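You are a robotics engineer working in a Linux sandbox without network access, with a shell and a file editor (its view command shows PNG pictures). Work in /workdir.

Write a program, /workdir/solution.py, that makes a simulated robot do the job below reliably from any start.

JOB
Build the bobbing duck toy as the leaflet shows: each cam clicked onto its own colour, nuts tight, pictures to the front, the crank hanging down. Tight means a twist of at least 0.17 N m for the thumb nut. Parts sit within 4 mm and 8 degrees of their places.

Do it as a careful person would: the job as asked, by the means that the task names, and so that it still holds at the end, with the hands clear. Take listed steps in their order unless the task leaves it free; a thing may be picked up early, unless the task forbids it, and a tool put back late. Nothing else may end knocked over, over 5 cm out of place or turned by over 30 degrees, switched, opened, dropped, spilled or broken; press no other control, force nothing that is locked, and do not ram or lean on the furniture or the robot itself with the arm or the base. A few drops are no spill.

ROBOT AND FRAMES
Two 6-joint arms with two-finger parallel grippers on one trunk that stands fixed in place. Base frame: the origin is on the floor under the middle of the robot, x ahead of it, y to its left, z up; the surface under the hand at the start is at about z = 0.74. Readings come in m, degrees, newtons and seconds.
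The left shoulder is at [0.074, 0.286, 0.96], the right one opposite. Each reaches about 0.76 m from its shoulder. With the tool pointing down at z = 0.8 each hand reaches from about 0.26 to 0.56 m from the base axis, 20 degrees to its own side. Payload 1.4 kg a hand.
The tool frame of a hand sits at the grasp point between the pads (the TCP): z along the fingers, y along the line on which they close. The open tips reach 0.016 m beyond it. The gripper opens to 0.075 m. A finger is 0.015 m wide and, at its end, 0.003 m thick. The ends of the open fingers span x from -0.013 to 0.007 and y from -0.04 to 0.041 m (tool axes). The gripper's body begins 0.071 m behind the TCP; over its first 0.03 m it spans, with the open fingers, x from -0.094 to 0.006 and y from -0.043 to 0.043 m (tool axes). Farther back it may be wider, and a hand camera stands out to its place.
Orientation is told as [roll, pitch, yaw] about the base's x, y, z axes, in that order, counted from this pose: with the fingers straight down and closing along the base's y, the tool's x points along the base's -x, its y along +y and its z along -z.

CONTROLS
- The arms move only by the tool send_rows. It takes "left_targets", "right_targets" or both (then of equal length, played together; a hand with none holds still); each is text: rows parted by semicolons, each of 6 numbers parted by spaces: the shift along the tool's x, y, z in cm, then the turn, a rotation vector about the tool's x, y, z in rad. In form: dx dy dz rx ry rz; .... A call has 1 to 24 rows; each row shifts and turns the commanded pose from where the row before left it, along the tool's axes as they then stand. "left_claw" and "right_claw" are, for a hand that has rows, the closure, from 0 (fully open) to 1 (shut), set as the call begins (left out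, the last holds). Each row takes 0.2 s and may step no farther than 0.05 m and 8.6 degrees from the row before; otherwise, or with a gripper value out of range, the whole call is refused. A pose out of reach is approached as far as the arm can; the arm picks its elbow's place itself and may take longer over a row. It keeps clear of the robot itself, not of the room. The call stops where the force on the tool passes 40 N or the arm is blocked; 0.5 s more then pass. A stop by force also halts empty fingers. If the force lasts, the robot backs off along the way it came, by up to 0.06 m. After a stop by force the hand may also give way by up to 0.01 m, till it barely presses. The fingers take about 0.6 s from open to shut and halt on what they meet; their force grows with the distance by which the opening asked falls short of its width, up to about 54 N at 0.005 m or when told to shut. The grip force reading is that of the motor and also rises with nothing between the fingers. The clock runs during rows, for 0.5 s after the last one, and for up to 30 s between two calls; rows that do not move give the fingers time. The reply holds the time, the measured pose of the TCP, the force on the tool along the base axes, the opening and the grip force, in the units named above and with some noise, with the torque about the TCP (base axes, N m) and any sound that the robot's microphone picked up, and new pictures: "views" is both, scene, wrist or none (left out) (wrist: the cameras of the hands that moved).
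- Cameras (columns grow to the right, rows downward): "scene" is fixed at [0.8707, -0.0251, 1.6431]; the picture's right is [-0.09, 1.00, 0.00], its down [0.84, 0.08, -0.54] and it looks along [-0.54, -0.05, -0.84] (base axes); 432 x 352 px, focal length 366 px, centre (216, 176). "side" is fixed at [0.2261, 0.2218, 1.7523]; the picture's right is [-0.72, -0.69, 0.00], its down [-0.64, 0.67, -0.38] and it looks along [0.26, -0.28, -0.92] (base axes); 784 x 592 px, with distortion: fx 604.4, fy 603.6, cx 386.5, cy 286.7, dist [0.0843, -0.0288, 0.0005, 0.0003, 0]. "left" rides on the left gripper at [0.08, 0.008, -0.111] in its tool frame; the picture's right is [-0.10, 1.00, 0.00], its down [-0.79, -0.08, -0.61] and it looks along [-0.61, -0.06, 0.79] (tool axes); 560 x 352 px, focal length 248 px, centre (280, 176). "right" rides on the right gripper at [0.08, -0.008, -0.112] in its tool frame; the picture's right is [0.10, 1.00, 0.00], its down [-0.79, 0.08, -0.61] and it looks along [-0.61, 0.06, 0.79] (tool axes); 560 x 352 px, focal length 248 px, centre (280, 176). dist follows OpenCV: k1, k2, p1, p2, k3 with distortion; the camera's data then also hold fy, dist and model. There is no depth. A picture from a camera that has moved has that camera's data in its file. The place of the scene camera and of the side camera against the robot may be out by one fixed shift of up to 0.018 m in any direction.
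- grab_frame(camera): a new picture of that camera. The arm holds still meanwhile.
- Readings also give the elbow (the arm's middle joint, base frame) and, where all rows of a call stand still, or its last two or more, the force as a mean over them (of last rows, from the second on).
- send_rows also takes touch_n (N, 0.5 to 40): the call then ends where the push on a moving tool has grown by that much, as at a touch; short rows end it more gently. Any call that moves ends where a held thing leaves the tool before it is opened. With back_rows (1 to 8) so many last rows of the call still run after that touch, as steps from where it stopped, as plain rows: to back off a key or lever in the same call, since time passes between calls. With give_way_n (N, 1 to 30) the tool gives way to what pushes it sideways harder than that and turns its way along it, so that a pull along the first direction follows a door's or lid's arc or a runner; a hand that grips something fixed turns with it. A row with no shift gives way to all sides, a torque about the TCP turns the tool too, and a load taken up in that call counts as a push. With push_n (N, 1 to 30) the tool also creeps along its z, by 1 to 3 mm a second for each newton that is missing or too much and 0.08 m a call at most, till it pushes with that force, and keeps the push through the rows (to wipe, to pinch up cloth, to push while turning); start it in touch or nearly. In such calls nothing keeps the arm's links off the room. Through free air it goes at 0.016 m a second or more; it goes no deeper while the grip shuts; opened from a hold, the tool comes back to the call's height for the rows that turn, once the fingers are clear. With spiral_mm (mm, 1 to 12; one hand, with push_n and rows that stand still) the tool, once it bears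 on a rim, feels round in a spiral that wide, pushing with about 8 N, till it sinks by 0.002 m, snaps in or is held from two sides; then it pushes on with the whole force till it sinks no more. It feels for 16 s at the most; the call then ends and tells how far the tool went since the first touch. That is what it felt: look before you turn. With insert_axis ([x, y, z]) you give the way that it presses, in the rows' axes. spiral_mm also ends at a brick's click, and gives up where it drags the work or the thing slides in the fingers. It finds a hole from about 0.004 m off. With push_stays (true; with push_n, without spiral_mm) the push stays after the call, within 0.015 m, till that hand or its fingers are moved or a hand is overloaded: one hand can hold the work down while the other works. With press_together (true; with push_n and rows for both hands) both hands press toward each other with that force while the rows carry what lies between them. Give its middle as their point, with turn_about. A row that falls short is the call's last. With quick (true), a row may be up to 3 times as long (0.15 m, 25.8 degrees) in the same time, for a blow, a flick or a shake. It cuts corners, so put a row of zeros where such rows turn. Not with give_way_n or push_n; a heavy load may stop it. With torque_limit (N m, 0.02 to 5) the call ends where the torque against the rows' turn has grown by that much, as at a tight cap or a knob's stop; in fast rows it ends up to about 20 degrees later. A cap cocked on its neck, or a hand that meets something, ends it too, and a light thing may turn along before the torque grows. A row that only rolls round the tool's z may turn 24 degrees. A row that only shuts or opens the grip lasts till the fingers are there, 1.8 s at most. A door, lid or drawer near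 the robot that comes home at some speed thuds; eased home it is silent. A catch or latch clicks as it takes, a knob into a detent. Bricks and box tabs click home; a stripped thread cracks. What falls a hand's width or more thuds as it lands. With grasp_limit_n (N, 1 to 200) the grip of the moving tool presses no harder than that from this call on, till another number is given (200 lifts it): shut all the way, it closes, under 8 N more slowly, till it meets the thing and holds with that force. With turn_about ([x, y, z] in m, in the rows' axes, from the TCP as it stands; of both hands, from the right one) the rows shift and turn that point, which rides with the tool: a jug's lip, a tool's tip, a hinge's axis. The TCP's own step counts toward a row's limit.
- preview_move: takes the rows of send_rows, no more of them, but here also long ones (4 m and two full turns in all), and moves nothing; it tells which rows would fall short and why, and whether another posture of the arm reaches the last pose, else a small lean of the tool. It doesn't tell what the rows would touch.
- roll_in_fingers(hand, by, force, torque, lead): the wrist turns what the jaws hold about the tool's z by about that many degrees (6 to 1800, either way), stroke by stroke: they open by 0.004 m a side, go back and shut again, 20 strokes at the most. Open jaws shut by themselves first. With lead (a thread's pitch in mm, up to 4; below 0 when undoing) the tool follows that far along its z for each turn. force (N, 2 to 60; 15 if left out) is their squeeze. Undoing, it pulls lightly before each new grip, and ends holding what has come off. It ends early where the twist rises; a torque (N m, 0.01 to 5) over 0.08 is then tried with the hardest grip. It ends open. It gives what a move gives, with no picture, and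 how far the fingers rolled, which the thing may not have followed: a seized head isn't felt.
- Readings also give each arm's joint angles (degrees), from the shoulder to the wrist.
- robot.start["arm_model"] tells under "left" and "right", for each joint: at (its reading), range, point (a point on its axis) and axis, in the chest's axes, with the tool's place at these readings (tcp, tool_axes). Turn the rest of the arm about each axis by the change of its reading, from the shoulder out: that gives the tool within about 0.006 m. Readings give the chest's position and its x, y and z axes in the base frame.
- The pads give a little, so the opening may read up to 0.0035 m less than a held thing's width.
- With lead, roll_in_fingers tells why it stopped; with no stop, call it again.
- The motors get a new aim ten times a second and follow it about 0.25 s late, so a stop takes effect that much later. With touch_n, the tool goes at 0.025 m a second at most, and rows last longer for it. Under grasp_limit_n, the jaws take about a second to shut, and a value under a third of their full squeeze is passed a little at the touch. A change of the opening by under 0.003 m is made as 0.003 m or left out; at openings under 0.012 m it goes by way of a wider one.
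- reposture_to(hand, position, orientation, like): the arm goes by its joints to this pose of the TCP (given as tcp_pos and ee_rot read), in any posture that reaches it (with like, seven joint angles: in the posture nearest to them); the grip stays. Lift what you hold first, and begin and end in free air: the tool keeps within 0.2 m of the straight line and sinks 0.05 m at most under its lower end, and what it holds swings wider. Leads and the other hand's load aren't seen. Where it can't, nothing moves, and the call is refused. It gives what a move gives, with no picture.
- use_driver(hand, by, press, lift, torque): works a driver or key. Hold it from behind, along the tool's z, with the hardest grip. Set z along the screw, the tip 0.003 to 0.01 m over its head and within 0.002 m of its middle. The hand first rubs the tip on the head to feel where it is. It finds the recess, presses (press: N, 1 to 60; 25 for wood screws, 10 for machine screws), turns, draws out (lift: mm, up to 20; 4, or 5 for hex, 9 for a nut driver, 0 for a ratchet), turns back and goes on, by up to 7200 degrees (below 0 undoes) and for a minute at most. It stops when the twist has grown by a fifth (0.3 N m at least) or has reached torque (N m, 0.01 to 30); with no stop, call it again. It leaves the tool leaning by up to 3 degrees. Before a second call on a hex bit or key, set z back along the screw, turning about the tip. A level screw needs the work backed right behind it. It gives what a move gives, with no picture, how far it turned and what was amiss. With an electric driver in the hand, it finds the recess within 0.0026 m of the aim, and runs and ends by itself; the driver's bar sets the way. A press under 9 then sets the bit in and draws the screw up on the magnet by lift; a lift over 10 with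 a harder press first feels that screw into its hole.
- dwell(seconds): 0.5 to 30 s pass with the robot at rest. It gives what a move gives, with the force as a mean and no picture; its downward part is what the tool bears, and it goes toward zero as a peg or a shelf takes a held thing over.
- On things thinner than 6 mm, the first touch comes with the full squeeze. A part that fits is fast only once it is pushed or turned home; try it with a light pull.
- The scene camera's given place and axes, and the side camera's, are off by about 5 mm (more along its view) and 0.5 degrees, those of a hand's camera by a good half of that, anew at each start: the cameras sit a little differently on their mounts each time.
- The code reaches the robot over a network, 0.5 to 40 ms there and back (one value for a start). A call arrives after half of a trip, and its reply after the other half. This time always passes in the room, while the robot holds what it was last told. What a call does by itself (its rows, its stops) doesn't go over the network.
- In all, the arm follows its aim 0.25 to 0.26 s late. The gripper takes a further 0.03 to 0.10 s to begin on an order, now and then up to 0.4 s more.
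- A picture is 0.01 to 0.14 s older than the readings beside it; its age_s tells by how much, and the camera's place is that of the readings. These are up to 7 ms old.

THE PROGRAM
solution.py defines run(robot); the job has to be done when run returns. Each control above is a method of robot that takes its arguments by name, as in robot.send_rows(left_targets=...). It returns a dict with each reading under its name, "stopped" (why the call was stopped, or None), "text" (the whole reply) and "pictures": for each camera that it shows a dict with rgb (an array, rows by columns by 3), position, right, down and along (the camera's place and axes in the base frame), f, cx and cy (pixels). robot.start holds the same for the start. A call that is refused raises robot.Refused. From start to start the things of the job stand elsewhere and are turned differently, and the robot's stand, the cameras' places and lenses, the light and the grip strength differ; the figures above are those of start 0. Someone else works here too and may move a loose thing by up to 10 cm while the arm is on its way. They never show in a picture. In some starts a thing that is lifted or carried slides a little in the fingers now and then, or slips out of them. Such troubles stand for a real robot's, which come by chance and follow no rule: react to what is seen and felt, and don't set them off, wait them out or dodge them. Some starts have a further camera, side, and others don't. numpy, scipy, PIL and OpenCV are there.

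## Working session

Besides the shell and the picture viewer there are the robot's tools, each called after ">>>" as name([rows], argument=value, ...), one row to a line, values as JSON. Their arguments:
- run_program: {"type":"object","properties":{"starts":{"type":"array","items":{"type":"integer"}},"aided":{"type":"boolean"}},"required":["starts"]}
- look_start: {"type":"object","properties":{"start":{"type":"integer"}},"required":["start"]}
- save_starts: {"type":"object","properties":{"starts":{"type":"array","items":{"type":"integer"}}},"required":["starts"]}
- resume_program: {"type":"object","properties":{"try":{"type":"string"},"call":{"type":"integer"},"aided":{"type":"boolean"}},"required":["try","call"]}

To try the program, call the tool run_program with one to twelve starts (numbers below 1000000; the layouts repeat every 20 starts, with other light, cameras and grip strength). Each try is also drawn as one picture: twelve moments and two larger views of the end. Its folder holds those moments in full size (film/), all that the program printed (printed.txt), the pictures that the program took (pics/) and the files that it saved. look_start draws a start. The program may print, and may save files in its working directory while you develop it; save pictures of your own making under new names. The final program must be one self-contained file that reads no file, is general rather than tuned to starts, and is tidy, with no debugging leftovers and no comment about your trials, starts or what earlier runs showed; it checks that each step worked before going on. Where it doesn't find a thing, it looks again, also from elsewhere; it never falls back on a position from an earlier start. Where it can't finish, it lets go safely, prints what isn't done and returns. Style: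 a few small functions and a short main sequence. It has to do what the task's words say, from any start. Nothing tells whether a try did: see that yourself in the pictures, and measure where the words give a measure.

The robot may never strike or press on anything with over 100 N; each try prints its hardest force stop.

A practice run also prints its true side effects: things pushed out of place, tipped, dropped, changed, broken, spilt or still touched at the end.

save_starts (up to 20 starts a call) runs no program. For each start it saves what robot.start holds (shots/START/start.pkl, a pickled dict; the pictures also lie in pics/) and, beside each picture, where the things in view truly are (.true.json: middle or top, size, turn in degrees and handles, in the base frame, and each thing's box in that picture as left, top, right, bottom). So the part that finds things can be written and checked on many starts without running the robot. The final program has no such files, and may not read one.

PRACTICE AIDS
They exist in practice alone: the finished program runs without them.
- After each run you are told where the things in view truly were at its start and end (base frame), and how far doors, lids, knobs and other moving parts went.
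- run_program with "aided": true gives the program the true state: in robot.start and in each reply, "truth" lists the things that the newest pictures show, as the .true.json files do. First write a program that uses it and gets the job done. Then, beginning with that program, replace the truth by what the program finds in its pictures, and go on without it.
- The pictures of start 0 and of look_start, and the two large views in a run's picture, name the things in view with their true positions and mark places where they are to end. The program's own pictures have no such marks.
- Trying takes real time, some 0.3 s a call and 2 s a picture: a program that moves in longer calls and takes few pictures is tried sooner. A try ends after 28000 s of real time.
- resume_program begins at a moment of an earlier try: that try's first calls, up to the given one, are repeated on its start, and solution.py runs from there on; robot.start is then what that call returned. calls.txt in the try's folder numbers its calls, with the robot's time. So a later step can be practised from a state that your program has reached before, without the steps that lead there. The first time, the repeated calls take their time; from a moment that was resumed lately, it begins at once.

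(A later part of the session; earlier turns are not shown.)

```bash
cd /workdir; cat src/00_head.py src/10_geometry.py src/20_model.py
```

```text
"""Builds the bobbing duck toy.

Lengths are in millimetres and poses are 4 x 4 matrices. The kit frame has its
origin on the mat under the middle of the toy, x away from the robot, y to the
left and z up.
"""
import functools
import itertools

import cv2
import numpy as np
from scipy.linalg import block_diag
from scipy.optimize import lsq_linear
from scipy.spatial import cKDTree
from scipy.spatial.transform import Rotation
# ------------------------------------------------------------------ geometry

X, Y, Z = np.eye(3)
inverse = np.linalg.inv


def pose(position=(0, 0, 0), rotation=np.eye(3)):
    matrix = np.eye(4)
    matrix[:3, :3], matrix[:3, 3] = rotation, position
    return matrix


def turn(axis, degrees):
    return Rotation.from_rotvec(np.multiply(axis, np.radians(degrees))).as_matrix()


def rotvec(rotation):
    return Rotation.from_matrix(rotation[:3, :3]).as_rotvec()


def apply(matrix, points):
    return np.asarray(points, float) @ matrix[:3, :3].T + matrix[:3, 3]


def nudged(matrix, step):
    """The pose after a shift and a turn (six numbers) along its own axes."""
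    return matrix @ pose(step[:3], Rotation.from_rotvec(step[3:]).as_matrix())


def difference(start, end):
    """The six numbers that nudge one pose into another."""
    relative = inverse(start) @ end
    return np.r_[relative[:3, 3], rotvec(relative)]


def shifted(matrix, shift):
    return pose(shift) @ matrix


def rectangle(u, v, width, height):
    return [(u + a * width / 2, v + b * height / 2) for a, b in ((-1, -1), (1, -1), (1, 1), (-1, 1))]


def arc(u, v, radii, first, last, count):
    angles = np.radians(np.linspace(first, last, count))
    return [tuple(point) for point in np.c_[np.cos(angles), np.sin(angles)] * radii + (u, v)]


def circle(u, v, radius, sides=20):
    return arc(u, v, radius, 0, 360, sides + 1)[:-1]


def mirrored(half):
    """An outline from its half with positive first coordinates."""
    return list(half) + [(-u, v) for u, v in half[::-1] if u > 1e-6]


def wound(outline, sense):
    outline = np.array(outline, float)
    u, v = outline.T
    return outline if sense * (u @ np.roll(v, -1) - v @ np.roll(u, -1)) > 0 else outline[::-1]


class Shape:
    """A body made of lofts: corners, flat faces and the edges between them."""

    def __init__(self):
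        self.corners = np.zeros((0, 3))
        self.edges = np.zeros((0, 4), int)
        self.normals = np.zeros((0, 3))
        self.loops, self.paints = [], []

    def add_face(self, loops, normal, paint):
        self.loops.append(loops)
        self.normals = np.vstack([self.normals, normal / np.linalg.norm(normal)])
        self.paints.append(paint)
        return len(self.loops) - 1

    def add_walls(self, rings, caps, paint):
        """Joins rings of as many corners each, from one cap to the other."""
        count = len(rings[0])
        numbers = len(self.corners) + np.arange(count * len(rings)).reshape(-1, count)
        self.corners = np.vstack([self.corners, *rings])
        self.loops[caps[0]].append(numbers[0])
        self.loops[caps[1]].append(numbers[-1])
        below = np.full(count, caps[0])
        for lower, upper in zip(numbers, numbers[1:]):
            loops = np.c_[lower, np.roll(lower, -1), np.roll(upper, -1), upper]
            a, b, c, d = self.corners[loops.T]
            walls = np.array([self.add_face([loop], normal, paint) for loop, normal in zip(loops, np.cross(c - a, d - b))])
            self.edges = np.r_[self.edges, np.c_[loops[:, :2], walls, below], np.c_[loops[:, 1:3], walls, np.roll(walls, -1)]]
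            below = walls
        self.edges = np.r_[self.edges, np.c_[loops[:, 2:], below, np.full(count, caps[1])]]

    def loft(self, axes, sections, paint, holes=(), ends=None):
        """Adds outlines that are drawn in two axes, each at its level along the third."""
        frame = np.eye(3)[["xyz".index(name) for name in axes]]
        caps = [self.add_face([], sign * frame[2], end) for sign, end in zip((-1, 1), ends or (paint, paint))]

        def ring(level, outline, sense):
            return np.c_[wound(outline, sense * np.linalg.det(frame)), np.full(len(outline), level)] @ frame

        self.add_walls([ring(level, outline, 1) for level, outline in sections], caps, paint)
        for hole in holes:
            self.add_walls([ring(sections[end][0], hole, -1) for end in (0, -1)], caps, "hole")
        return self

    def prism(self, axes, outline, low, high, paint, holes=(), ends=None):
        return self.loft(axes, [(low, outline), (high, outline)], paint, holes, ends)

    def box(self, x, y, length_x, length_y, low, high, paint, holes=(), ends=None):
        return self.prism("xyz", rectangle(x, y, length_x, length_y), low, high, paint, holes, ends)

    def cloud(self, spacing):
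        """Points all over the four-cornered faces."""
        points = [self.corners]
        for loop in (loops[0] for loops in self.loops if len(loops[0]) == 4):
            a, b, c, d = self.corners[loop]
            lengths = np.linalg.norm([[b - a, c - d], [d - a, c - b]], axis=2).max(1)
            s, t = (grid.reshape(-1, 1) for grid in np.meshgrid(*(np.linspace(0, 1, int(n / spacing) + 2) for n in lengths)))
            points.append((a + (b - a) * s) * (1 - t) + (d + (c - d) * s) * t)
        points = np.concatenate(points)
        return points[np.unique(np.round(points / spacing * 2), axis=0, return_index=True)[1]]


@functools.lru_cache(maxsize=None)
def cloud_of(shape):
    return shape.cloud(4)
# ----------------------------------------------------------------- the things

MAT_HEIGHT = 749.0
MAT_X, MAT_Y = (-180, 160), (-380, 380)
GRID_LINES = np.array([((x, MAT_Y[0], 0), (x, MAT_Y[1], 0)) for x in range(-170, 160, 20)]
                      + [((MAT_X[0], y, 0), (MAT_X[1], y, 0)) for y in range(-370, 380, 20)], float).swapaxes(0, 1)
STUDS = ((16, 80), (16, -80))
SEATS = {"red": 45, "green": 0, "blue": -45}
CAMS = {"red": ((17.9, 17.9), 6.0, 14.4), "green": ((22.0, 15.9), 0.0, 12.3), "blue": ((18.9, 18.9), -5.0, 15.5)}
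BASE_TOP, AXLE, DECK_BOTTOM, DECK_TOP, STUD_TOP = 18.0, 54.0, 88.0, 104.0, 111.0
RACK_TOP, TAB, ROD_LENGTH, SOCKET = 15.0, 13.0, 78.0, 10.0
QUARTER = pose(rotation=turn(Z, 90))
FINGER_SECTIONS = ((-62, -89, 3, 24.5), (-49.8, -65.2, 2, 23.8), (-40, -51.2, 1.7, 20), (-26, -40.4, 1.4, 14.05),
                   (-10.4, -28.1, 0.8, 7.55), (3, -16.3, 0, 5.2), (16, -4.3, 0, 2.8))
FULL_OPENING, PAD = 75.1, np.array([0.0, 0.0, 9.0])


def finger_shape(side):
    return Shape().loft("xyz", [(z, [(x, side * y) for x, y in ((heel, inner), (6.1, inner), (6.1, outer), (heel, outer))])
                                for z, heel, inner, outer in FINGER_SECTIONS], "finger")


FINGERS = {side: finger_shape(side) for side in (1, -1)}
PALM = Shape().box(-44, 0, 100, 90, -92, -62, "finger").box(-44, 0, 60, 60, -150, -92, "finger")
WRIST = Shape().box(-44, 0, 90, 90, -260, -150, "finger").box(28, 0, 84, 24, -130, -118, "finger")
WRIST.box(89, 0, 38, 48, -140, -101, "finger")


def shelf_shape():
    """The robot's own stand, in the base frame."""
    shape = Shape().box(0, 0, 326, 1100, 0, 895, "finger")
    for y in (300, -300):
        shape.prism("xyz", circle(60, y, 65), 895, 1030, "finger")
    return shape


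def racks_shape():
    shape = Shape().box(125, 270, 26, 190, 0, RACK_TOP, "wood").box(125, -270, 26, 170, 0, RACK_TOP, "wood")
    for x in (-80, -10, 55):
        shape.box(x, 270, 22, 190, 0, RACK_TOP, "wood")
    fork = np.add(mirrored([(16, 0), (16, 46), (5.4, 46), (5.4, 35)]), (120, 0))
    for y in (115, -85):
        shape.prism("xzy", fork, y - 4.5, y + 4.5, "wood")
    return shape


def base_shape():
    shape = Shape().box(5, 0, 80, 250, 0, BASE_TOP, "wood", [rectangle(0, y, 41, 9.3) for y in (100, -100)])
    slots = [rectangle(-48, y, 4.5, length) for y, length in ((0, 23), (72, 14), (-72, 14))]
    shape.box(-48.5, 0, 27, 250, 0, BASE_TOP, "wood", slots, ("wood", "grass"))
    for stud in STUDS:
        shape.prism("xyz", circle(*stud, 3, 12), BASE_TOP, STUD_TOP, "steel")
    return shape


def cheek_shape():
    half = [(20, -TAB), (20, 0), (29, 0), (29, 70), (8.3, 70), (5.35, 66), (5.35, 31)]
    return Shape().prism("xzy", mirrored(half), -4.5, 4.5, "wood")


def shaft_shape():
    shape = Shape()
    for low, high in ((-94.7, -50.6), (-39.4, -5.6), (5.6, 39.4), (50.6, 94.7)):
        shape.prism("xzy", circle(0, 0, 6.9), low, high, "wood")
    for colour, y in SEATS.items():
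        shape.prism("xzy", rectangle(0, 0, 10, 10), y - 5.6, y + 5.6, colour)
    shape.prism("xzy", circle(0, 0, 5), 94.7, 110, "wood").prism("xzy", circle(0, 0, 5), -110, -94.7, "wood")
    shape.prism("xzy", arc(0, 0, 7.9, 0, 180, 9) + arc(0, -22, 7.9, 180, 360, 9), -117, -110, "wood")
    return shape.prism("xzy", circle(0, -22, 6.7), -141, -117, "red")


def cam_shape(colour):
    radii, middle, foot = CAMS[colour]
    rim = arc(0, middle, radii, -np.degrees(np.arcsin(foot / radii[1])), 90, 12)
    slot = [(5.25, 5.1), (5.25, middle - foot + 2), (6.5, middle - foot)]
    return Shape().prism("xzy", mirrored(slot + rim), -5, 5, colour)


def deck_shape():
    holes = [circle(*stud, 3.65, 12) for stud in STUDS] + [rectangle(0, y, 11, 11) for y in SEATS.values()]
    holes += [rectangle(19, 0, 4.6, 51.2), rectangle(-19, 0, 4.6, 37.3)]
    return Shape().box(0, 0, 58, 224, 0, DECK_TOP - DECK_BOTTOM, "wood", holes, ("wood", "pond"))


def nut_shape():
    return Shape().prism("xyz", circle(0, 0, 12.6, 12), 0, 14, "brass", [circle(0, 0, 3, 12)])


def card_shape(half, tab, paint):
    outline = mirrored([(tab / 2, -TAB), (tab / 2, 0)] + half)
    return Shape().prism("yzx", outline, -2, 2, "card", ends=(paint, "card"))


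def wave_shape(length, height, teeth, tab, paint):
    crest = [(length / 2 * (1 - i / teeth), height - 5 * (i % 2)) for i in range(teeth + 1)]
    return card_shape([(length / 2, 0)] + crest, tab, paint)


def frog_shape():
    half = [(22, 0), (23, 4), (21, 7), (16.5, 8), (16, 17), (14, 24)] + arc(8.5, 27.5, 5.5, -10, 170, 6) + [(0, 27.5)]
    return card_shape(half, 22, "leaf")


def bulrush_shape():
    side = [(13, 0), (15, 31), (13, 39)] + arc(10.3, 49, (4, 8.5), -45, 225, 8) + [(5, 31), (3, 56)]
    return card_shape(side + arc(0, 63, (4, 8.5), -35, 90, 4), 13, "leaf")


def rod_shape():
    return Shape().box(0, 0, 10, 10, 0, ROD_LENGTH, "wood")


def duck_shape():
    breast = [(11, 0), (14.5, 3.5), (15.8, 8.5), (14.7, 13), (11.5, 16.5), (14.3, 18.8), (16, 21.4)]
    head = [(20.5, 22), (22.5, 23.6), (20.5, 25.2)] + arc(8.3, 24.4, 8.2, 10, 215, 10)
    back = [(-4, 18.8), (-11, 16.3), (-18.6, 21.7), (-15.3, 6.5), (-13.8, 3), (-11, 0)]
    return Shape().prism("yzx", breast + head + back, -8.5, 8.5, "yellow")


class Body:
    """A thing in the room; its pose is None as long as it has not been found."""

    def __init__(self, name, shape, place=None):
        self.name, self.shape, self.pose = name, shape, place


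class Part(Body):
    """A part of the toy: its place on the base, how far it slides in, and where it can be held."""

    def __init__(self, name, shape, goal, depth, grips, turns=1, rack=None):
        super().__init__(name, shape, rack)
        self.kind = name.split()[-1]
        self.goal, self.depth, self.grips = pose(goal), depth, grips
        self.symmetries = [pose(rotation=turn(Z, 360 * i / turns)) for i in range(turns)]
        self.mounted = False


def kit_parts():
    """The parts in the order of the leaflet. A grip is a point, a closing direction and a width."""
    cheek_grips = [((0, 0, z), X, 58) for z in (58, 45)] + [((x, 0, 58), Y, 9) for x in (17, -17)]
    parts = [Part(f"{side} cheek", cheek_shape(), (0, 100 * sign, BASE_TOP), TAB, cheek_grips, 2,
                  pose((125, 270 + 50 * sign, RACK_TOP)) @ QUARTER) for side, sign in (("right", -1), ("left", 1))]
    shaft_grips = [((0, y, 0), turn(Y, lean) @ X, 13.8) for y in (-22, 22) for lean in (0, -15, -30)]
    parts.append(Part("crank shaft", shaft_shape(), (0, 0, AXLE), 39, shaft_grips, 1, pose((120, 15, 40))))
    for colour, y in SEATS.items():
        radii, middle, foot = CAMS[colour]
        grips = [((0, 0, max(middle + 0.5 * radii[1], 11)), Y, 10), ((0, 0, middle), X, 2 * radii[0])]
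        parts.append(Part(f"{colour} cam", cam_shape(colour), (0, y, AXLE), 7 + foot - middle, grips, 2))
    parts.append(Part("pond deck", deck_shape(), (0, 0, DECK_BOTTOM), STUD_TOP - DECK_BOTTOM, [((0, 0, 10), X, 58)], 1,
                      pose((-135, 0, 0))))
    nut_grips = [((0, 0, 10), turn(Z, 15 + 30 * i) @ X, 24.3) for i in range(6)]
    for side, stud in zip(("left", "right"), STUDS):
        parts.append(Part(f"{side} nut", nut_shape(), (*stud, DECK_TOP), STUD_TOP - DECK_TOP, nut_grips, 12))
    for paint, x, rack, length, height, teeth, tab in (("teal", -19, -10, 150, 19, 7, 36), ("navy", 19, 55, 112, 30, 5, 50)):
        parts.append(Part(f"{paint} wave", wave_shape(length, height, teeth, tab, paint), (x, 0, DECK_TOP), TAB,
                          [((0, 0, height - 10), X, 4)], 1, pose((rack, 290, RACK_TOP))))
    feet = {colour: AXLE + middle + radii[1] for colour, (radii, middle, _) in CAMS.items()}
    rod_grips = [((0, 0, ROD_LENGTH - 12), axis, 10) for axis in (X, Y)]
    for (colour, y), rack in zip(SEATS.items(), (-210, -270, -330)):
        parts.append(Part(f"{colour} cam's rod", rod_shape(), (0, y, feet[colour]), DECK_TOP - feet[colour], rod_grips, 4,
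                          pose((125, rack, 1))))
    for colour, y in SEATS.items():
        parts.append(Part(f"{colour} cam's duck", duck_shape(), (0, y, feet[colour] + ROD_LENGTH - SOCKET), SOCKET,
                          [((0, 0, 12), X, 17)]))
    frog_grips = [((0, 0, 22), X, 4), ((0, 0, 15), Y, 32)]
    parts.append(Part("card frog", frog_shape(), (-48, 0, BASE_TOP), TAB, frog_grips, 1, pose((-80, 270, RACK_TOP))))
    rush_grips = [((0, 0, 63), X, 4), ((0, 0, 31), Y, 30), ((0, 0, 49), Y, 28.6)]
    for side, sign in (("right", -1), ("left", 1)):
        parts.append(Part(f"{side} bulrush", bulrush_shape(), (-48, 72 * sign, BASE_TOP), TAB, rush_grips, 1,
                          pose((-80, 270 + 65 * sign, RACK_TOP))))
    return parts
```

```bash
cd /workdir; cat src/30_vision.py src/31_edges.py src/32_fit.py
```

```text
# -------------------------------------------------------------------- vision

WIDTH, HEIGHT = 560, 352
NEAR = 12.0
PAINTS = {"mat": (95, 140, 135), "wood": (235, 205, 155), "table": (230, 190, 130),
          "grass": (160, 215, 105), "pond": (150, 205, 240), "hole": (80, 60, 40),
          "steel": (170, 165, 150), "red": (215, 60, 55), "green": (60, 165, 80),
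          "blue": (60, 110, 205), "yellow": (245, 185, 45), "brass": (205, 160, 50),
          "teal": (55, 160, 175), "navy": (45, 90, 190), "leaf": (50, 130, 60),
          "card": (200, 200, 190), "white": (240, 238, 225), "finger": (55, 55, 58)}


class Photo:
    """A picture of a hand camera, with the camera's pose in the kit frame."""

    def __init__(self, picture, place):
        self.rgb = picture["rgb"].astype(np.float32)
        self.focal = picture["f"]
        self.centre = np.array([picture["cx"], picture["cy"]]) - 0.5
        self.pose = place

    def pixels(self, local):
        return local[..., :2] / local[..., 2:] * self.focal + self.centre

    def project(self, points):
        return self.pixels(apply(inverse(self.pose), points))

    def rays(self, pixels):
        flat = (np.asarray(pixels, float) - self.centre) / self.focal
        return np.concatenate([flat, np.ones_like(flat[..., :1])], axis=-1)

    def on_level(self, pixels, height):
        """Where the rays through the pixels meet a level plane."""
        rays = self.rays(pixels) @ self.pose[:3, :3].T
        return self.pose[:3, 3] + rays * (height - self.pose[2, 3]) / rays[..., 2:]

    def colours(self, pixels):
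        return cv2.remap(self.rgb, pixels.astype(np.float32), None, cv2.INTER_LINEAR,
                         borderMode=cv2.BORDER_REPLICATE)


def clipped(loop):
    """The part of a loop that lies in front of the camera."""
    if loop[:, 2].min() >= NEAR:
        return loop
    kept = []
    for a, b in zip(loop, np.roll(loop, -1, axis=0)):
        if a[2] >= NEAR:
            kept.append(a)
        if (a[2] >= NEAR) != (b[2] >= NEAR):
            kept.append(a + (b - a) * (NEAR - a[2]) / (b[2] - a[2]))
    return np.array(kept).reshape(-1, 3)


class Drawing:
    """What a photo should show: the face and the body at every pixel."""

    def __init__(self, photo, bodies):
        self.photo = photo
        self.nearness = np.zeros((HEIGHT, WIDTH), np.float32)
        self.face = np.zeros((HEIGHT, WIDTH), np.int32)
        planes, colours, names, paints = [np.zeros(3)], [PAINTS["table"]], [""], ["table"]
        for body in bodies:
            shape, local = body.shape, inverse(photo.pose) @ body.pose
            corners, normals = apply(local, shape.corners), shape.normals @ local[:3, :3].T
            offsets = (normals * corners[[loops[0][0] for loops in shape.loops]]).sum(1)
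            light = 0.62 + 0.38 * (shape.normals @ body.pose[2, :3]).clip(-0.3, 1)
            for i in np.flatnonzero(offsets < -1e-3):
                plane = normals[i] / offsets[i]
                if self.fill([clipped(corners[loop]) for loop in shape.loops[i]], plane, len(planes)):
                    planes.append(plane)
                    colours.append(np.multiply(PAINTS[shape.paints[i]], light[i]))
                    names.append(body.name)
                    paints.append(shape.paints[i])
        self.planes, self.colours = np.array(planes), np.array(colours, float)
        self.names, self.paints = np.array(names), np.array(paints)

    def fill(self, loops, plane, number):
        loops = [self.photo.pixels(loop) for loop in loops if len(loop) > 2]
        if not loops:
            return False
        left, top = np.maximum(np.floor(loops[0].min(0)), 0).astype(int)
        right, bottom = np.minimum(np.ceil(loops[0].max(0)) + 1, (WIDTH, HEIGHT)).astype(int)
        if right <= left or bottom <= top:
            return False
        inside = np.zeros((bottom - top, right - left), np.uint8)
        cv2.fillPoly(inside, [np.round((loop - (left, top)) * 16).astype(np.int32) for loop in loops], 1, shift=4)
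        u = (np.arange(left, right) - self.photo.centre[0]) / self.photo.focal
        v = (np.arange(top, bottom) - self.photo.centre[1]) / self.photo.focal
        nearness = np.minimum(plane[0] * u + (plane[1] * v + plane[2])[:, None], 1 / NEAR)
        window = np.s_[top:bottom, left:right]
        nearer = (inside > 0) & (nearness > self.nearness[window])
        self.nearness[window][nearer] = nearness[nearer]
        self.face[window][nearer] = number
        return True

    def face_at(self, pixels):
        u, v = np.moveaxis(np.round(pixels).astype(int), -1, 0)
        return self.face[v.clip(0, HEIGHT - 1), u.clip(0, WIDTH - 1)]

    def mask(self, *names):
        return np.isin(self.names, names)[self.face]
class Edges:
    """Points on the visible edges of a body, and how well the photo fits beside each."""

    STEP = 0.5

    def __init__(self, drawing, body, reach, spacing=4.0):
        self.photo, self.body = drawing.photo, body
        found = [outline_points(drawing, body, spacing)]
        found += [grid_points(drawing, 2 * spacing)] if body.name == "mat" and reach <= 6 else []
        self.points, self.across, self.contrast = (np.concatenate(column) for column in zip(*found))
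        self.pixels = self.photo.project(self.points)
        self.offsets = np.arange(-reach, reach + self.STEP / 2, self.STEP)
        self.response = self.responses() if len(self.points) else np.zeros((0, len(self.offsets)))

    def responses(self):
        """The strength of the expected step, or of a grid line, at each offset across an edge."""
        offsets = np.arange(-3, len(self.offsets) + 3) * self.STEP + self.offsets[0]
        spots = self.pixels[:, None] + offsets[:, None] * self.across[:, None]
        along = (self.across @ [[0, 1], [-1, 0]])[:, None]
        profile = np.mean([self.photo.colours(spots + k * along) for k in (-2, -1, 0, 1, 2)], axis=0)
        size = np.linalg.norm(self.contrast, axis=1)
        slope = (profile[:, 5:-1] + profile[:, 4:-2] - profile[:, 2:-4] - profile[:, 1:-5]) / 3
        signed = np.einsum("nlc,nc->nl", slope, self.contrast / np.maximum(size, 1e-9)[:, None])
        step = np.maximum(signed * (size[:, None] > 45), 0.5 * np.linalg.norm(slope, axis=2))
        grey = profile.mean(2)
        line = 1.5 * (2 * grey[:, 3:-3] - grey[:, :-6] - grey[:, 6:]) * (np.abs(grey[:, :-6] - grey[:, 6:]) < 10)
        return np.maximum(np.where(size[:, None] > 0, step, line), 0)

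    def peaks(self, count=3):
        """The best few offsets for each point, and how much each is to be believed."""
        before, middle, after = self.response[:, :-2], self.response[:, 1:-1], self.response[:, 2:]
        height = np.where((middle > before) & (middle >= after), middle, 0)
        best = np.argsort(-height, axis=1)[:, :count]
        before, middle, after, height = (np.take_along_axis(a, best, 1) for a in (before, middle, after, height))
        fraction = 0.5 * (before - after) / np.minimum(before - 2 * middle + after, -1e-6)
        belief = height ** 2 / (height ** 2 + 10 ** 2) * (height / np.maximum(height[:, :1], 1e-6)) ** 0.5
        return self.offsets[best + 1] + self.STEP * fraction.clip(-1, 1), belief

    def found(self):
        """Which of the points lie on an edge in the photo."""
        offsets, belief = self.peaks()
        return ((np.abs(offsets) < 1.2) & (belief > 0.2)).any(1)

    def slopes(self, pivot):
        """How far each point moves across its edge for a nudge of the pivot."""
        local = apply(inverse(self.photo.pose), self.points)
        pull = np.c_[self.across, -(self.across * local[:, :2]).sum(1) / local[:, 2]]
        pull = (pull * self.photo.focal / local[:, 2:]) @ self.photo.pose[:3, :3].T @ pivot[:3, :3]
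        return np.c_[pull, np.cross(apply(inverse(pivot), self.points), pull)]


def spaced_points(photo, starts, ends, spacing):
    """Points along segments, evenly spaced in the photo, with the direction across them."""
    to_camera = inverse(photo.pose)
    a, b = apply(to_camera, starts), apply(to_camera, ends)
    low, high = np.zeros(len(a)), np.ones(len(a))
    side, rise = (np.array([WIDTH, HEIGHT]) / 2 - 4) / photo.focal
    for plane, least in (((1, 0, side), 0), ((-1, 0, side), 0), ((0, 1, rise), 0), ((0, -1, rise), 0), (Z, 2 * NEAR)):
        first, second = a @ plane - least, b @ plane - least
        crossing = first / np.where(first == second, 1e-9, first - second)
        low = np.where(first < 0, np.maximum(low, np.where(second < 0, 1, crossing)), low)
        high = np.where(second < 0, np.minimum(high, crossing), high)
    seen = low < high
    a, b = (a + (b - a) * low[:, None])[seen], (a + (b - a) * high[:, None])[seen]
    span = photo.pixels(b) - photo.pixels(a)
    length = np.linalg.norm(span, axis=1)
    counts = np.where(length > 1.5, np.maximum(np.floor(length / spacing - 0.3), 1), 0).astype(int)
    index = np.repeat(np.arange(len(a)), counts)
    part = ((np.arange(len(index)) - np.repeat(np.cumsum(counts) - counts, counts) + 1) / (counts[index] + 1))[:, None]
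    near, far = (1 - part) / a[index, 2:], part / b[index, 2:]
    return (a[index] * near + b[index] * far) / (near + far), (span[index] / length[index, None]) @ [[0, 1], [-1, 0]]


def outline_points(drawing, body, spacing):
    """The visible creases and silhouettes of a body, with the step in colour across them."""
    photo, name, shape, place = drawing.photo, body.name, body.shape, body.pose
    corners, normals = apply(place, shape.corners), shape.normals @ place[:3, :3].T
    start, end, one, other = shape.edges.T
    sight = corners[start] - photo.pose[:3, 3]
    front, back = (sight * normals[one]).sum(1) < 0, (sight * normals[other]).sum(1) < 0
    crease = (normals[one] * normals[other]).sum(1) < 0.8
    drawn = (front != back) | (front & crease)
    local, across = spaced_points(photo, corners[start[drawn]], corners[end[drawn]], spacing)
    pixels = photo.pixels(local)
    sides = [drawing.face_at(pixels + sign * 1.6 * across) for sign in (-1, 1)]
    gaps = np.array([((drawing.planes[side] * local).sum(1) - 1) * local[:, 2] for side in sides])
    own = np.array([drawing.names[side] == name for side in sides])
    contrast = drawing.colours[sides[1]] - drawing.colours[sides[0]]
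    keep = (gaps < np.where(own, 3.0, 0.6)).all(0) & (own & (np.abs(gaps) < 3)).any(0)
    keep &= np.linalg.norm(contrast, axis=1) > 8
    for sign in (-1, 1):
        keep &= (drawing.paints[drawing.face_at(pixels + sign * 4 * across)] != "finger") | name.startswith("finger")
    return apply(photo.pose, local[keep]), across[keep], contrast[keep]


def grid_points(drawing, spacing):
    """The points of the mat's grid lines that lie open and near enough to be seen."""
    photo = drawing.photo
    local, across = spaced_points(photo, *GRID_LINES, spacing)
    pixels = photo.pixels(local)
    points = apply(photo.pose, local)
    keep = np.linalg.norm(photo.on_level(pixels + across, 0) - points, axis=1) < 2.2
    for k in (-5, 0, 5):
        keep &= drawing.paints[drawing.face_at(pixels + k * across)] == "mat"
    return points[keep], across[keep], np.zeros((keep.sum(), 3))


def covariance(shifts, degrees):
    return np.diag(np.square(np.r_[np.broadcast_to(shifts, 3), np.radians(np.broadcast_to(degrees, 3))]))


def about(pivot, spread):
    """A spread that is given about a pivot, about the origin of the frame that the pivot stands in."""
    lever = np.kron(np.eye(2), pivot[:3, :3])
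    lever[:3, 3:] = np.cross(pivot[:3, 3], pivot[:3, :3].T).T
    return lever @ spread @ lever.T


class Guess:
    """The uncertain pose of a body, with the things that move along with it."""

    def __init__(self, body, spread, riders=()):
        self.body, self.spread, self.movers = body, spread, [body, *riders]
        self.total = np.zeros(6)

    def nudge(self, step):
        change = nudged(self.body.pose, step) @ inverse(self.body.pose)
        for mover in self.movers:
            mover.pose = change @ mover.pose
        self.total += step

    def sense(self, body, photo):
        """One if a nudge moves the body before the camera, minus one if it moves the camera."""
        return (body in self.movers) - (photo in self.movers)

    def slopes(self, edges):
        return self.sense(edges.body, edges.photo) * edges.slopes(self.body.pose)


def rough_step(sets, guess, share, tries=1200):
    """The nudge that brings most edges onto a likely place, searched over a share of the spread."""
    root = np.linalg.cholesky(guess.spread) * share
    slopes = np.concatenate([guess.slopes(edges) for edges in sets]) @ root
    response = np.concatenate([edges.response for edges in sets])
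    thinned = np.s_[::max(1, len(slopes) // 300)]
    slopes, merit = slopes[thinned], (response / (response + 20)).astype(np.float32)[thinned]
    rows, middle = np.arange(len(slopes)), merit.shape[1] // 2
    random = np.random.default_rng(0)
    trials = np.r_[np.zeros((1, 6)), random.normal(size=(2 * tries, 6))]
    scale = inverse(np.linalg.cholesky(slopes.T @ slopes / len(slopes) + np.eye(6) * 4.0))
    for blur in (4.0, 3.0, 2.0, 1.2, 0.8):
        width = 2 * round(blur) + 1
        soft = cv2.blur(cv2.dilate(merit, np.ones((1, width))), (width, 1))
        soft = np.pad(soft - soft.mean(1, keepdims=True), ((0, 0), (1, 1)))
        columns = np.round(trials @ slopes.T / Edges.STEP).astype(int) + middle + 1
        score = soft[rows, columns.clip(0, soft.shape[1] - 1)].mean(1) - 0.003 * (trials ** 2).sum(1)
        best = trials[np.argsort(-score)[:tries // 15]]
        trials = np.r_[best, np.repeat(best, 14, axis=0) + 0.5 * blur * random.normal(size=(14 * len(best), 6)) @ scale]
    return root @ best[0]


def fine_step(sets, guesses, widths):
    """Nudges all the guesses together onto the edges, and notes how sure each of them is then."""
    slopes = np.concatenate([np.hstack([guess.slopes(edges) for guess in guesses]) for edges in sets])
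    offsets, belief = (np.concatenate(column) for column in zip(*(edges.peaks() for edges in sets)))
    prior = block_diag(*(inverse(guess.spread) for guess in guesses))
    expected = -np.concatenate([guess.total for guess in guesses])
    step = np.zeros(len(prior))
    for width in np.repeat(widths, 3):
        share = belief * np.exp(-0.5 * ((offsets - (slopes @ step)[:, None]) / width) ** 2)
        share *= belief / (share.sum(1, keepdims=True) + 0.15) / (2 * width) ** 2
        doubt = inverse((slopes.T * share.sum(1)) @ slopes + prior)
        step = doubt @ (slopes.T @ (share * offsets).sum(1) + prior @ expected)
    for guess, first in zip(guesses, range(0, len(step), 6)):
        guess.nudge(step[first:first + 6])
        guess.doubt = doubt[first:first + 6, first:first + 6]


class Fit:
    """Brings a model of the room into line with a photo, by the edges of some of its bodies."""

    def __init__(self, photo, bodies, watched):
        self.photo, self.bodies, self.watched = photo, bodies, watched
        self.drawing = Drawing(photo, bodies)

    def edges(self, bodies, reach):
        return [Edges(self.drawing, body, reach, 2.5 if isinstance(body, Part) else 4.0) for body in bodies]

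    def roughly(self, guess):
        bodies = [body for body in self.watched if guess.sense(body, self.photo)]
        slopes = np.concatenate([guess.slopes(edges) for edges in self.edges(bodies, 1)])
        if len(slopes) < 12:
            return
        scatter = np.sqrt(np.percentile(((slopes @ guess.spread) * slopes).sum(1), 80))
        for share in (1.0, 0.4, 0.15):
            if scatter * share > 1.2:
                sets = self.edges(bodies, int(np.clip(3 * scatter * share, 7, 40)))
                if sum(len(edges.points) for edges in sets) >= 12:
                    guess.nudge(rough_step(sets, guess, share))
                    self.drawing = Drawing(self.photo, self.bodies)

    def run(self, guesses):
        for guess in guesses:
            self.roughly(guess)
        for reach, widths in ((5, (1.8, 1.1)), (3, (1.0, 0.6))):
            fine_step(self.edges(self.watched, reach), guesses, widths)
            self.drawing = Drawing(self.photo, self.bodies)
        self.found = {edges.body: edges.found() for edges in self.edges(self.watched, 3)}
        return self

    def share(self, *bodies):
        """The share of the bodies' edges that the photo bears out."""
        found = np.concatenate([self.found[body] for body in bodies])
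        return found.sum() / (len(found) + 5)
```

```bash
cd /workdir; cat src/35_search.py src/40_kinematics.py src/45_hand.py
```

```text
# -------------------------------------------------------------------- search

LOOKALIKES = {"brass": ("yellow", "white"), "yellow": ("brass",), "wood": ("table", "hole"), "pond": ("white",),
              "card": ("white", "steel"), "navy": ("blue",), "blue": ("navy",), "green": ("leaf",), "leaf": ("green", "grass")}
TABLE_X, TABLE_Y = (-215, 215), (-500, 500)


def chroma(rgb):
    logs = np.log(np.asarray(rgb, np.float32) + 15)
    return logs[..., ::2] - logs[..., 1:2]


def paint_mask(drawing, shape):
    """The pixels that look like one of a shape's paints rather than like what the drawing has there."""
    tints = chroma(cv2.GaussianBlur(drawing.photo.rgb, None, 0.8))
    mat = drawing.paints[drawing.face] == "mat"
    if mat.sum() > 3000:
        tints -= np.median(tints[mat], axis=0) - chroma(PAINTS["mat"])
    distances = {paint: np.linalg.norm(tints - chroma(colour), axis=2) for paint, colour in PAINTS.items()}
    own = set(shape.paints) - {"hole"}
    own |= {other for paint in own for other in LOOKALIKES.get(paint, ())}
    nearest = np.min([distances[paint] for paint in own], axis=0)
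    drawn = np.linalg.norm(tints - chroma(drawing.colours)[drawing.face], axis=2)
    return (nearest <= np.min(list(distances.values()), axis=0)) & (nearest < drawn - 0.12)


@functools.lru_cache(maxsize=None)
def resting_poses(shape):
    """The ways in which a shape can lie on a level top, with its middle over the origin."""
    poses, points = [], cloud_of(shape)
    for rotation in [np.eye(3), turn(X, 180)] + [turn(axis, sign * 90) for axis in (X, Y) for sign in (1, -1)]:
        turned = points @ rotation.T
        middle, lowest = turned.mean(0), turned[:, 2].min()
        feet = turned[turned[:, 2] < lowest + 1.2, :2] - middle[:2]
        if min(feet.max(0).min(), -feet.min(0).max()) > 0.11 * (middle[2] - lowest):
            poses.append(pose(-np.r_[middle[:2], lowest], rotation))
    return poses


def silhouette(photo, shape, place, scale):
    """The shape's outline in a scaled photo, as a small picture with a border, and where its corner lies."""
    pixels = photo.project(apply(place, shape.corners)).clip(-WIDTH, 2 * WIDTH) * scale
    corner = np.floor(pixels.min(0)).astype(int) - 3
    picture = np.zeros(np.ceil(pixels.max(0) - corner + 4).astype(int)[::-1], np.uint8)
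    spots = np.round((pixels - corner) * 16).astype(np.int32)
    for loops in shape.loops:
        cv2.fillPoly(picture, [spots[loop] for loop in loops], 1, shift=4)
    return picture, corner


def match_blob(drawing, shape, evidence, blob, level):
    """Scores and poses in which a shape, resting at a level, would cover a blob best."""
    photo, size = drawing.photo, np.linalg.norm(np.ptp(shape.corners, axis=0))
    left, top, width, height = blob
    centre = np.array([left + width / 2, top + height / 2])
    scale = min(1.0, 45 * np.linalg.norm(photo.on_level(centre, level) - photo.pose[:3, 3]) / (size * photo.focal))
    border = 160
    small = np.pad(cv2.resize(evidence, None, fx=scale, fy=scale, interpolation=cv2.INTER_AREA), border)
    reach = int(min(max(width, height) * scale / 2 + 4, 40))
    matches = []
    for rest, yaw in itertools.product(resting_poses(shape), range(0, 360, 10)):
        middle = level + apply(rest, shape.corners)[:, 2].max() / 2
        place = pose((*photo.on_level(centre, middle)[:2], level), turn(Z, yaw)) @ rest
        picture, corner = silhouette(photo, shape, place, scale)
        template = 1.4 * picture.astype(np.float32) - 0.4 * cv2.dilate(picture, np.ones((5, 5)))
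        u, v = (corner + border - reach).clip(0)
        window = small[v:v + len(picture) + 2 * reach, u:u + picture.shape[1] + 2 * reach]
        if min(np.subtract(window.shape, picture.shape)) >= 0:
            _, score, _, spot = cv2.minMaxLoc(cv2.matchTemplate(window, template, cv2.TM_CCORR))
            shift = photo.on_level(centre + (np.add(spot, (u, v)) - border - corner) / scale, middle) - photo.on_level(centre, middle)
            matches.append((score / scale ** 2, shifted(place, shift)))
    return sorted(matches, key=lambda match: -match[0])


def sightings(drawing, shape):
    """For each patch of the shape's colours that the drawing does not explain: the likeliest poses."""
    photo = drawing.photo
    hidden = cv2.dilate((drawing.paints == "finger")[drawing.face].astype(np.uint8), np.ones((9, 9))) > 0
    mask = cv2.morphologyEx((paint_mask(drawing, shape) & ~hidden).astype(np.uint8), cv2.MORPH_OPEN, np.ones((3, 3)))
    evidence = np.where(hidden, 0, 2.0 * mask - 1).astype(np.float32)
    _, _, boxes, centres = cv2.connectedComponentsWithStats(cv2.morphologyEx(mask, cv2.MORPH_CLOSE, np.ones((5, 5))))
    smallest = np.prod(np.sort(np.ptp(shape.corners, axis=0))[:2])
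    for box, centre in sorted(zip(boxes[1:], centres[1:]), key=lambda pair: -pair[0][4]):
        nearness = drawing.nearness[int(centre[1]), int(centre[0])]
        ground = apply(photo.pose, photo.rays(centre) / nearness) if nearness > 0 else photo.on_level(centre, -3)
        distance = apply(inverse(photo.pose), ground)[2]
        on_table = TABLE_X[0] < ground[0] < TABLE_X[1] and TABLE_Y[0] < ground[1] < TABLE_Y[1] and distance > 0
        if on_table and box[4] * (distance / photo.focal) ** 2 > 0.35 * smallest:
            matches = []
            for level in {round(ground[2]), 0} if ground[2] > 1 else {round(ground[2])}:
                matches += match_blob(drawing, shape, evidence, box[:4], level)
            yield distinct(shape, sorted(matches, key=lambda match: -match[0]))


def distinct(shape, matches, count=4):
    """The best few poses that differ in where they put the shape's surface."""
    kept, trees = [], []
    for score, place in matches[:40]:
        points = apply(place, cloud_of(shape))
        if score > 0.6 * matches[0][0] > 0 and len(kept) < count and all(tree.query(points)[0].max() > 4 for tree in trees):
            kept.append((score, place))
            trees.append(cKDTree(points))
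    return kept
# ---------------------------------------------------------------- kinematics

POINTING_DOWN = np.diag([-1.0, 1.0, -1.0])
UPPER_ARM, FOREARM, FOREARM_BEND = 264.0, np.hypot(245, 60), np.arctan2(60, 245)
WRIST_LINK, WRIST_IN_TOOL = 74.1, np.array([-44.0, 0.0, -166.2])
LOWER_LIMITS = np.radians([-140, -85, 34, -85, -85, -115])
UPPER_LIMITS = np.radians([140, 115, 172, 85, 85, 115])
ROW_UNITS, ROW_RESOLUTION = np.repeat([10.0, 1.0], 3), np.repeat([100, 10000], 3)
SIDE = {"left": 1, "right": -1}


def arm_root(hand):
    return np.array([60.0, 300.0 * SIDE[hand], 960.0])


def forward(hand, joints):
    """The tool's pose in the base frame, and its six-by-six Jacobian."""
    links = ((0, 0, 0), (20, 0, 0), (0, 0, UPPER_ARM), (245, 0, 60), (0, 0, -WRIST_LINK), (0, 0, 0))
    angles = joints - np.radians([0, 0, 90, 90, 0, 0])
    frame, points, axes = pose(arm_root(hand)), [], []
    for link, axis, angle in zip(links, (Z, Y, Y, Y, X, Z), angles):
        frame = frame @ pose(link, turn(axis, np.degrees(angle)))
        points.append(frame[:3, 3])
        axes.append(frame[:3, :3] @ axis)
    tool = frame @ pose(rotation=POINTING_DOWN) @ pose(-WRIST_IN_TOOL)
    return tool, np.r_[np.cross(axes, tool[:3, 3] - points).T, np.transpose(axes)]


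def joints_for(hand, tool):
    """The joint angles for a pose of the tool; a stretched elbow where it is out of reach."""
    wrist = apply(tool, WRIST_IN_TOOL) - arm_root(hand)
    swing = np.arctan2(wrist[1], wrist[0])
    local = turn(Z, -np.degrees(swing)) @ tool[:3, :3]
    pitch, lean = np.arctan2(-local[0, 2], -local[2, 2]), np.arcsin(local[1, 2].clip(-1, 1))
    rest = (turn(Y, np.degrees(pitch)) @ turn(X, np.degrees(lean))).T @ local @ POINTING_DOWN
    out = np.hypot(*wrist[:2]) - 20 + WRIST_LINK * np.sin(pitch)
    up = wrist[2] + WRIST_LINK * np.cos(pitch)
    bend = np.arccos(np.clip((out ** 2 + up ** 2 - UPPER_ARM ** 2 - FOREARM ** 2) / (2 * UPPER_ARM * FOREARM), -1, 1))
    shoulder = np.arctan2(out, up) - np.arctan2(FOREARM * np.sin(bend), UPPER_ARM + FOREARM * np.cos(bend))
    elbow = bend + FOREARM_BEND
    return np.array([swing, shoulder, elbow, pitch + np.pi - shoulder - elbow, lean, np.arctan2(rest[1, 0], rest[0, 0])])


def joint_leeway(joints):
    """How many degrees the joint nearest to its limit has left; those of an opening elbow count for little."""
    return np.degrees(min(((joints - LOWER_LIMITS) * (1, 1, 0.3, 1, 1, 1)).min(), (UPPER_LIMITS - joints).min()))


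def raised(hand, joints, height):
    """Joint angles that hold the tool higher, and otherwise as nearly the same as their limits allow."""
    target = shifted(forward(hand, joints)[0], height * Z)
    exact = joints_for(hand, target)
    joints = exact.clip(LOWER_LIMITS, UPPER_LIMITS)
    weights = np.array([0.2, 0.2, 1, 60, 60, 60])
    for _ in range(0 if joint_leeway(exact) >= 0 else 5):
        place, jacobian = forward(hand, joints)
        miss = np.r_[target[:3, 3] - place[:3, 3], rotvec(target[:3, :3] @ place[:3, :3].T)]
        joints = joints + lsq_linear(np.r_[jacobian * weights[:, None], 10 * np.eye(6)], np.r_[miss * weights, np.zeros(6)],
                                     (LOWER_LIMITS - joints, UPPER_LIMITS - joints), "bvls").x
    return joints


def read_joints(hand, reply):
    """The joint angles, from all the readings that tell of them."""
    side = SIDE[hand]
    told = np.radians(np.delete(reply[f"{hand}_joint angles"], 2) - np.array([0, 0, 0, 0, 90, 0]))
    joints = told * [-side, 1, 1, 1, side, side]
    tool, jacobian = forward(hand, joints)
    rotation = Rotation.from_euler("xyz", reply[f"{hand}_ee_rot"], degrees=True).as_matrix() @ POINTING_DOWN
    miss = np.r_[np.multiply(reply[f"{hand}_tcp_pos"], 1000) - tool[:3, 3], rotvec(rotation @ tool[:3, :3].T)]
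    weights = np.r_[np.full(3, 1 / 0.1), np.full(3, 1 / 0.001)]
    rows = np.r_[jacobian * weights[:, None], np.eye(6) / 0.001]
    return joints + np.linalg.lstsq(rows, np.r_[miss * weights, np.zeros(6)], rcond=None)[0]


def rows_text(command, poses):
    """The rows that lead the commanded pose through the poses, and the pose that they leave it in."""
    rows = []
    for place in poses:
        digits = difference(command, place) / ROW_UNITS * ROW_RESOLUTION
        step = np.round(digits) * (np.abs(digits).max() > 1) / ROW_RESOLUTION
        command = nudged(command, step * ROW_UNITS)
        rows.append(" ".join(f"{value:.4f}" for value in step))
    return "; ".join(rows), command


def joint_steps(start, end, degrees=3.0):
    count = int(np.degrees(np.linalg.norm((end - start) * (1, 1, 1, 0.8, 0.6, 0.5))) / degrees) + 1
    return list(np.linspace(start, end, count + 1)[1:])


def row_share(hand, start, end):
    """How much of a row's length it takes to get from some joint angles to others."""
    step = difference(forward(hand, start)[0], forward(hand, end)[0])
    return max(np.linalg.norm(step[:3]) / 42, np.degrees(np.linalg.norm(step[3:])) / 7.5)


def thinned(hand, path, corners):
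    """The path without its start, in rows of a fair length that keep its corners."""
    rows = [path[0]]
    for i, joints in enumerate(path[1:], 1):
        if row_share(hand, rows[-1], joints) > 0.5 or i in corners or i == len(path) - 1:
            rows += [joints] * (1 + (i in corners))
    return rows[1:]
# --------------------------------------------------------------------- hands

FRICTION_BAND = np.radians([0.3, 0.62, 0.36, 0.24, 0.26, 0.24])
BACKLASH = np.radians([0.1, 0, 0, 0, 0.03, 0])
FLEX = np.array([0.05, 0.05, 0.05, 0.09, 0.09, 0.09])
STIFFNESS = 1000 * np.array([80, 80, 80, 10, 10, 10])
STILL = np.radians(0.02)


class Calibration:
    """A Kalman filter for the errors of both arms' joint readings and for where the kit lies."""

    def __init__(self):
        self.offsets = {side: np.zeros(6) for side in SIDE}
        self.kit = pose((400, 0, MAT_HEIGHT))
        self.spread = np.diag(np.square(np.r_[np.full(12, np.radians(1.6)), 25, 25, 2, np.radians(3)]))
        self.columns = {"left": np.arange(6), "right": np.arange(6, 12)}

    def tool(self, side, joints):
        return inverse(self.kit) @ forward(side, joints + self.offsets[side])[0]

    def joints(self, side, tool):
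        return joints_for(side, self.kit @ tool) - self.offsets[side]

    def slopes(self, side, joints):
        """How the tool's pose, in its own axes, changes with each of the unknowns."""
        place, jacobian = forward(side, joints + self.offsets[side])
        tool = inverse(self.kit) @ place
        slopes = np.zeros((6, 16))
        slopes[:, self.columns[side]] = np.kron(np.eye(2), place[:3, :3].T) @ jacobian
        by_kit = np.r_[np.c_[np.eye(3), np.cross(Z, tool[:3, 3])], np.c_[np.zeros((3, 3)), Z]]
        slopes[:, 12:] = -np.kron(np.eye(2), tool[:3, :3].T) @ by_kit
        return slopes

    def tool_spread(self, side, joints):
        slopes = self.slopes(side, joints)
        return slopes @ self.spread @ slopes.T

    def moved(self, side, change):
        columns = self.columns[side]
        self.spread[columns, columns] += np.radians(0.2) ** 2 * min(np.linalg.norm(change), 1) + np.radians(0.015) ** 2

    def update(self, side, joints, tool, doubt):
        spread = self.tool_spread(side, joints)
        gain = self.spread @ self.slopes(side, joints).T @ inverse(spread)
        step = gain @ difference(self.tool(side, joints), tool)
        self.spread = self.spread - gain @ (spread - doubt) @ gain.T
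        self.kit = nudged(self.kit, np.r_[step[12:15], 0, 0, step[15]])
        for name, columns in self.columns.items():
            self.offsets[name] = self.offsets[name] + step[columns]
        self.offsets[side] = joints_for(side, self.kit @ tool) - joints


def between(start, end, count):
    """Poses at even steps along the straight way from one pose to another."""
    step = difference(start, end)
    return [nudged(start, step * part) for part in np.arange(1, count + 1) / count]


class Hand:
    """One arm: it moves its tool through the kit frame, allowing for the friction of its joints."""

    def __init__(self, robot, side, calibration):
        self.robot, self.side, self.calibration = robot, side, calibration
        self.sag = np.zeros(6)
        self.held, self.grasp = None, None
        self.joints = read_joints(side, robot.start)
        self.read(robot.start)
        picture = robot.start["pictures"][side]
        axes = Rotation.from_matrix(np.c_[picture["right"], picture["down"], picture["along"]]).as_matrix()
        self.mount = inverse(forward(side, self.joints)[0]) @ pose(np.multiply(picture["position"], 1000), axes)
        self.mount_spread = covariance(2.5, 0.2)
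        self.take_up_command()

    def read(self, reply, aim=None):
        motors = read_joints(self.side, reply)
        if aim is not None:
            strain = aim - self.sag - motors
            motors = motors - FLEX * (strain - strain.clip(-FRICTION_BAND, FRICTION_BAND))
        joints = np.clip(self.joints, motors - BACKLASH, motors + BACKLASH)
        self.calibration.moved(self.side, joints - self.joints)
        self.joints, self.width = joints, 1000 * reply[f"{self.side}_gripper_width"]
        self.reply = reply
        if self.held:
            self.held.pose = self.tool() @ inverse(self.grasp)

    def tool(self):
        return self.calibration.tool(self.side, self.joints)

    def joints_at(self, tool):
        return self.calibration.joints(self.side, tool)

    def leeway(self, tool):
        return joint_leeway(self.joints_at(tool))

    def take_up_command(self):
        """Sets the commanded pose to the one that holds the arm where it is."""
        self.aim = self.joints + self.sag
        self.command = forward(self.side, self.aim)[0]
        angles = Rotation.from_matrix(self.command[:3, :3] @ POINTING_DOWN).as_euler("xyz", degrees=True)
        self.read(self.robot.reposture_to(hand=self.side, position=list(self.command[:3, 3] / 1000), orientation=list(angles)))

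    def send(self, aims, **options):
        """Plays joint aims as rows; false if the robot stopped on the way."""
        aims = [part for a, b in zip([self.aim, *aims], aims) for part in np.linspace(a, b, int(row_share(self.side, a, b)) + 2)[1:]]
        for first in range(0, len(aims), 24):
            rows, command = rows_text(self.command, [forward(self.side, aim)[0] for aim in aims[first:first + 24]])
            reply = self.robot.send_rows(**{f"{self.side}_targets": rows}, **options)
            if reply["stopped"] or "out of reach" in reply["text"]:
                self.read(reply)
                self.take_up_command()
                return False
            self.read(reply, aims[:first + 24][-1])
            self.command = command
        self.aim = aims[-1]
        return True

    def lead(self, change, share=1.0):
        """How far ahead of the joints the aim has to be to keep them moving that way."""
        return self.sag + share * FRICTION_BAND * np.sign(change) * (np.abs(change) > STILL)

    def follow(self, path, **options):
        changes = np.diff([self.joints, *path], axis=0)
        aims = [self.joints + self.lead(changes[0], 0.6)] if len(path) > 1 else []
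        return self.send(aims + [joints + self.lead(change) for joints, change in zip(path, changes)], **options)

    def line(self, target, step=15.0, **options):
        shift, angle = np.linalg.norm(difference(self.tool(), target).reshape(2, 3), axis=1)
        count = int(max(shift / step, np.degrees(angle) / min(step, 6))) + 1
        return self.follow([self.joints_at(tool) for tool in between(self.tool(), target, count)], **options)

    def miss(self, target, tip):
        """How far the tool is from a target: at a point that it carries, and in degrees."""
        tool = self.tool()
        return apply(target, tip) - apply(tool, tip), np.degrees(rotvec(target[:3, :3] @ tool[:3, :3].T))

    def jacobian(self, tip):
        """How a point that the tool carries moves and turns with each joint, in the kit's axes."""
        place, jacobian = forward(self.side, self.joints + self.calibration.offsets[self.side])
        jacobian[:3] += np.cross(jacobian[3:].T, place[:3, :3] @ tip).T
        return np.kron(np.eye(2), self.calibration.kit[:3, :3].T) @ jacobian

    def strain(self, force, tip):
        """How far the aim has to lie beyond the joints for a point to push with a force."""
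        return self.jacobian(tip)[:3].T @ force * (1 + FLEX) / STIFFNESS

    def settle(self, target, tip=PAD, within=0.7, tries=8):
        """Closes in on a target in free air, and learns meanwhile how far the arm sags."""
        for _ in range(tries):
            shift, angles = self.miss(target, tip)
            if np.linalg.norm(shift * (1, 1, 0.5)) < within and np.linalg.norm(angles) < within + 0.2:
                return True
            before, wanted = self.joints, self.joints_at(target)
            change = (wanted - before) * (np.abs(wanted - before) > 0.3 * FRICTION_BAND)
            self.follow([before + change])
            self.sag += 0.35 * (before + change - self.joints).clip(-FRICTION_BAND, FRICTION_BAND) * (change != 0)
        return False

    def cloud(self):
        """Points all over the gripper and what it holds."""
        points = gripper_cloud(round(self.width))
        return np.r_[points, apply(inverse(self.grasp), cloud_of(self.held.shape))] if self.held else points

    def set_opening(self, opening, **options):
        self.send([self.joints + self.sag] * 3, **{f"{self.side}_claw": float(np.clip(1 - opening / FULL_OPENING, 0, 1))}, **options)

    def bodies(self):
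        tool = self.tool()
        fingers = [Body(f"finger {self.side} {sign}", shape, tool @ pose(sign * self.width / 2 * Y)) for sign, shape in FINGERS.items()]
        return [Body(f"palm {self.side}", PALM, tool), *fingers]
```

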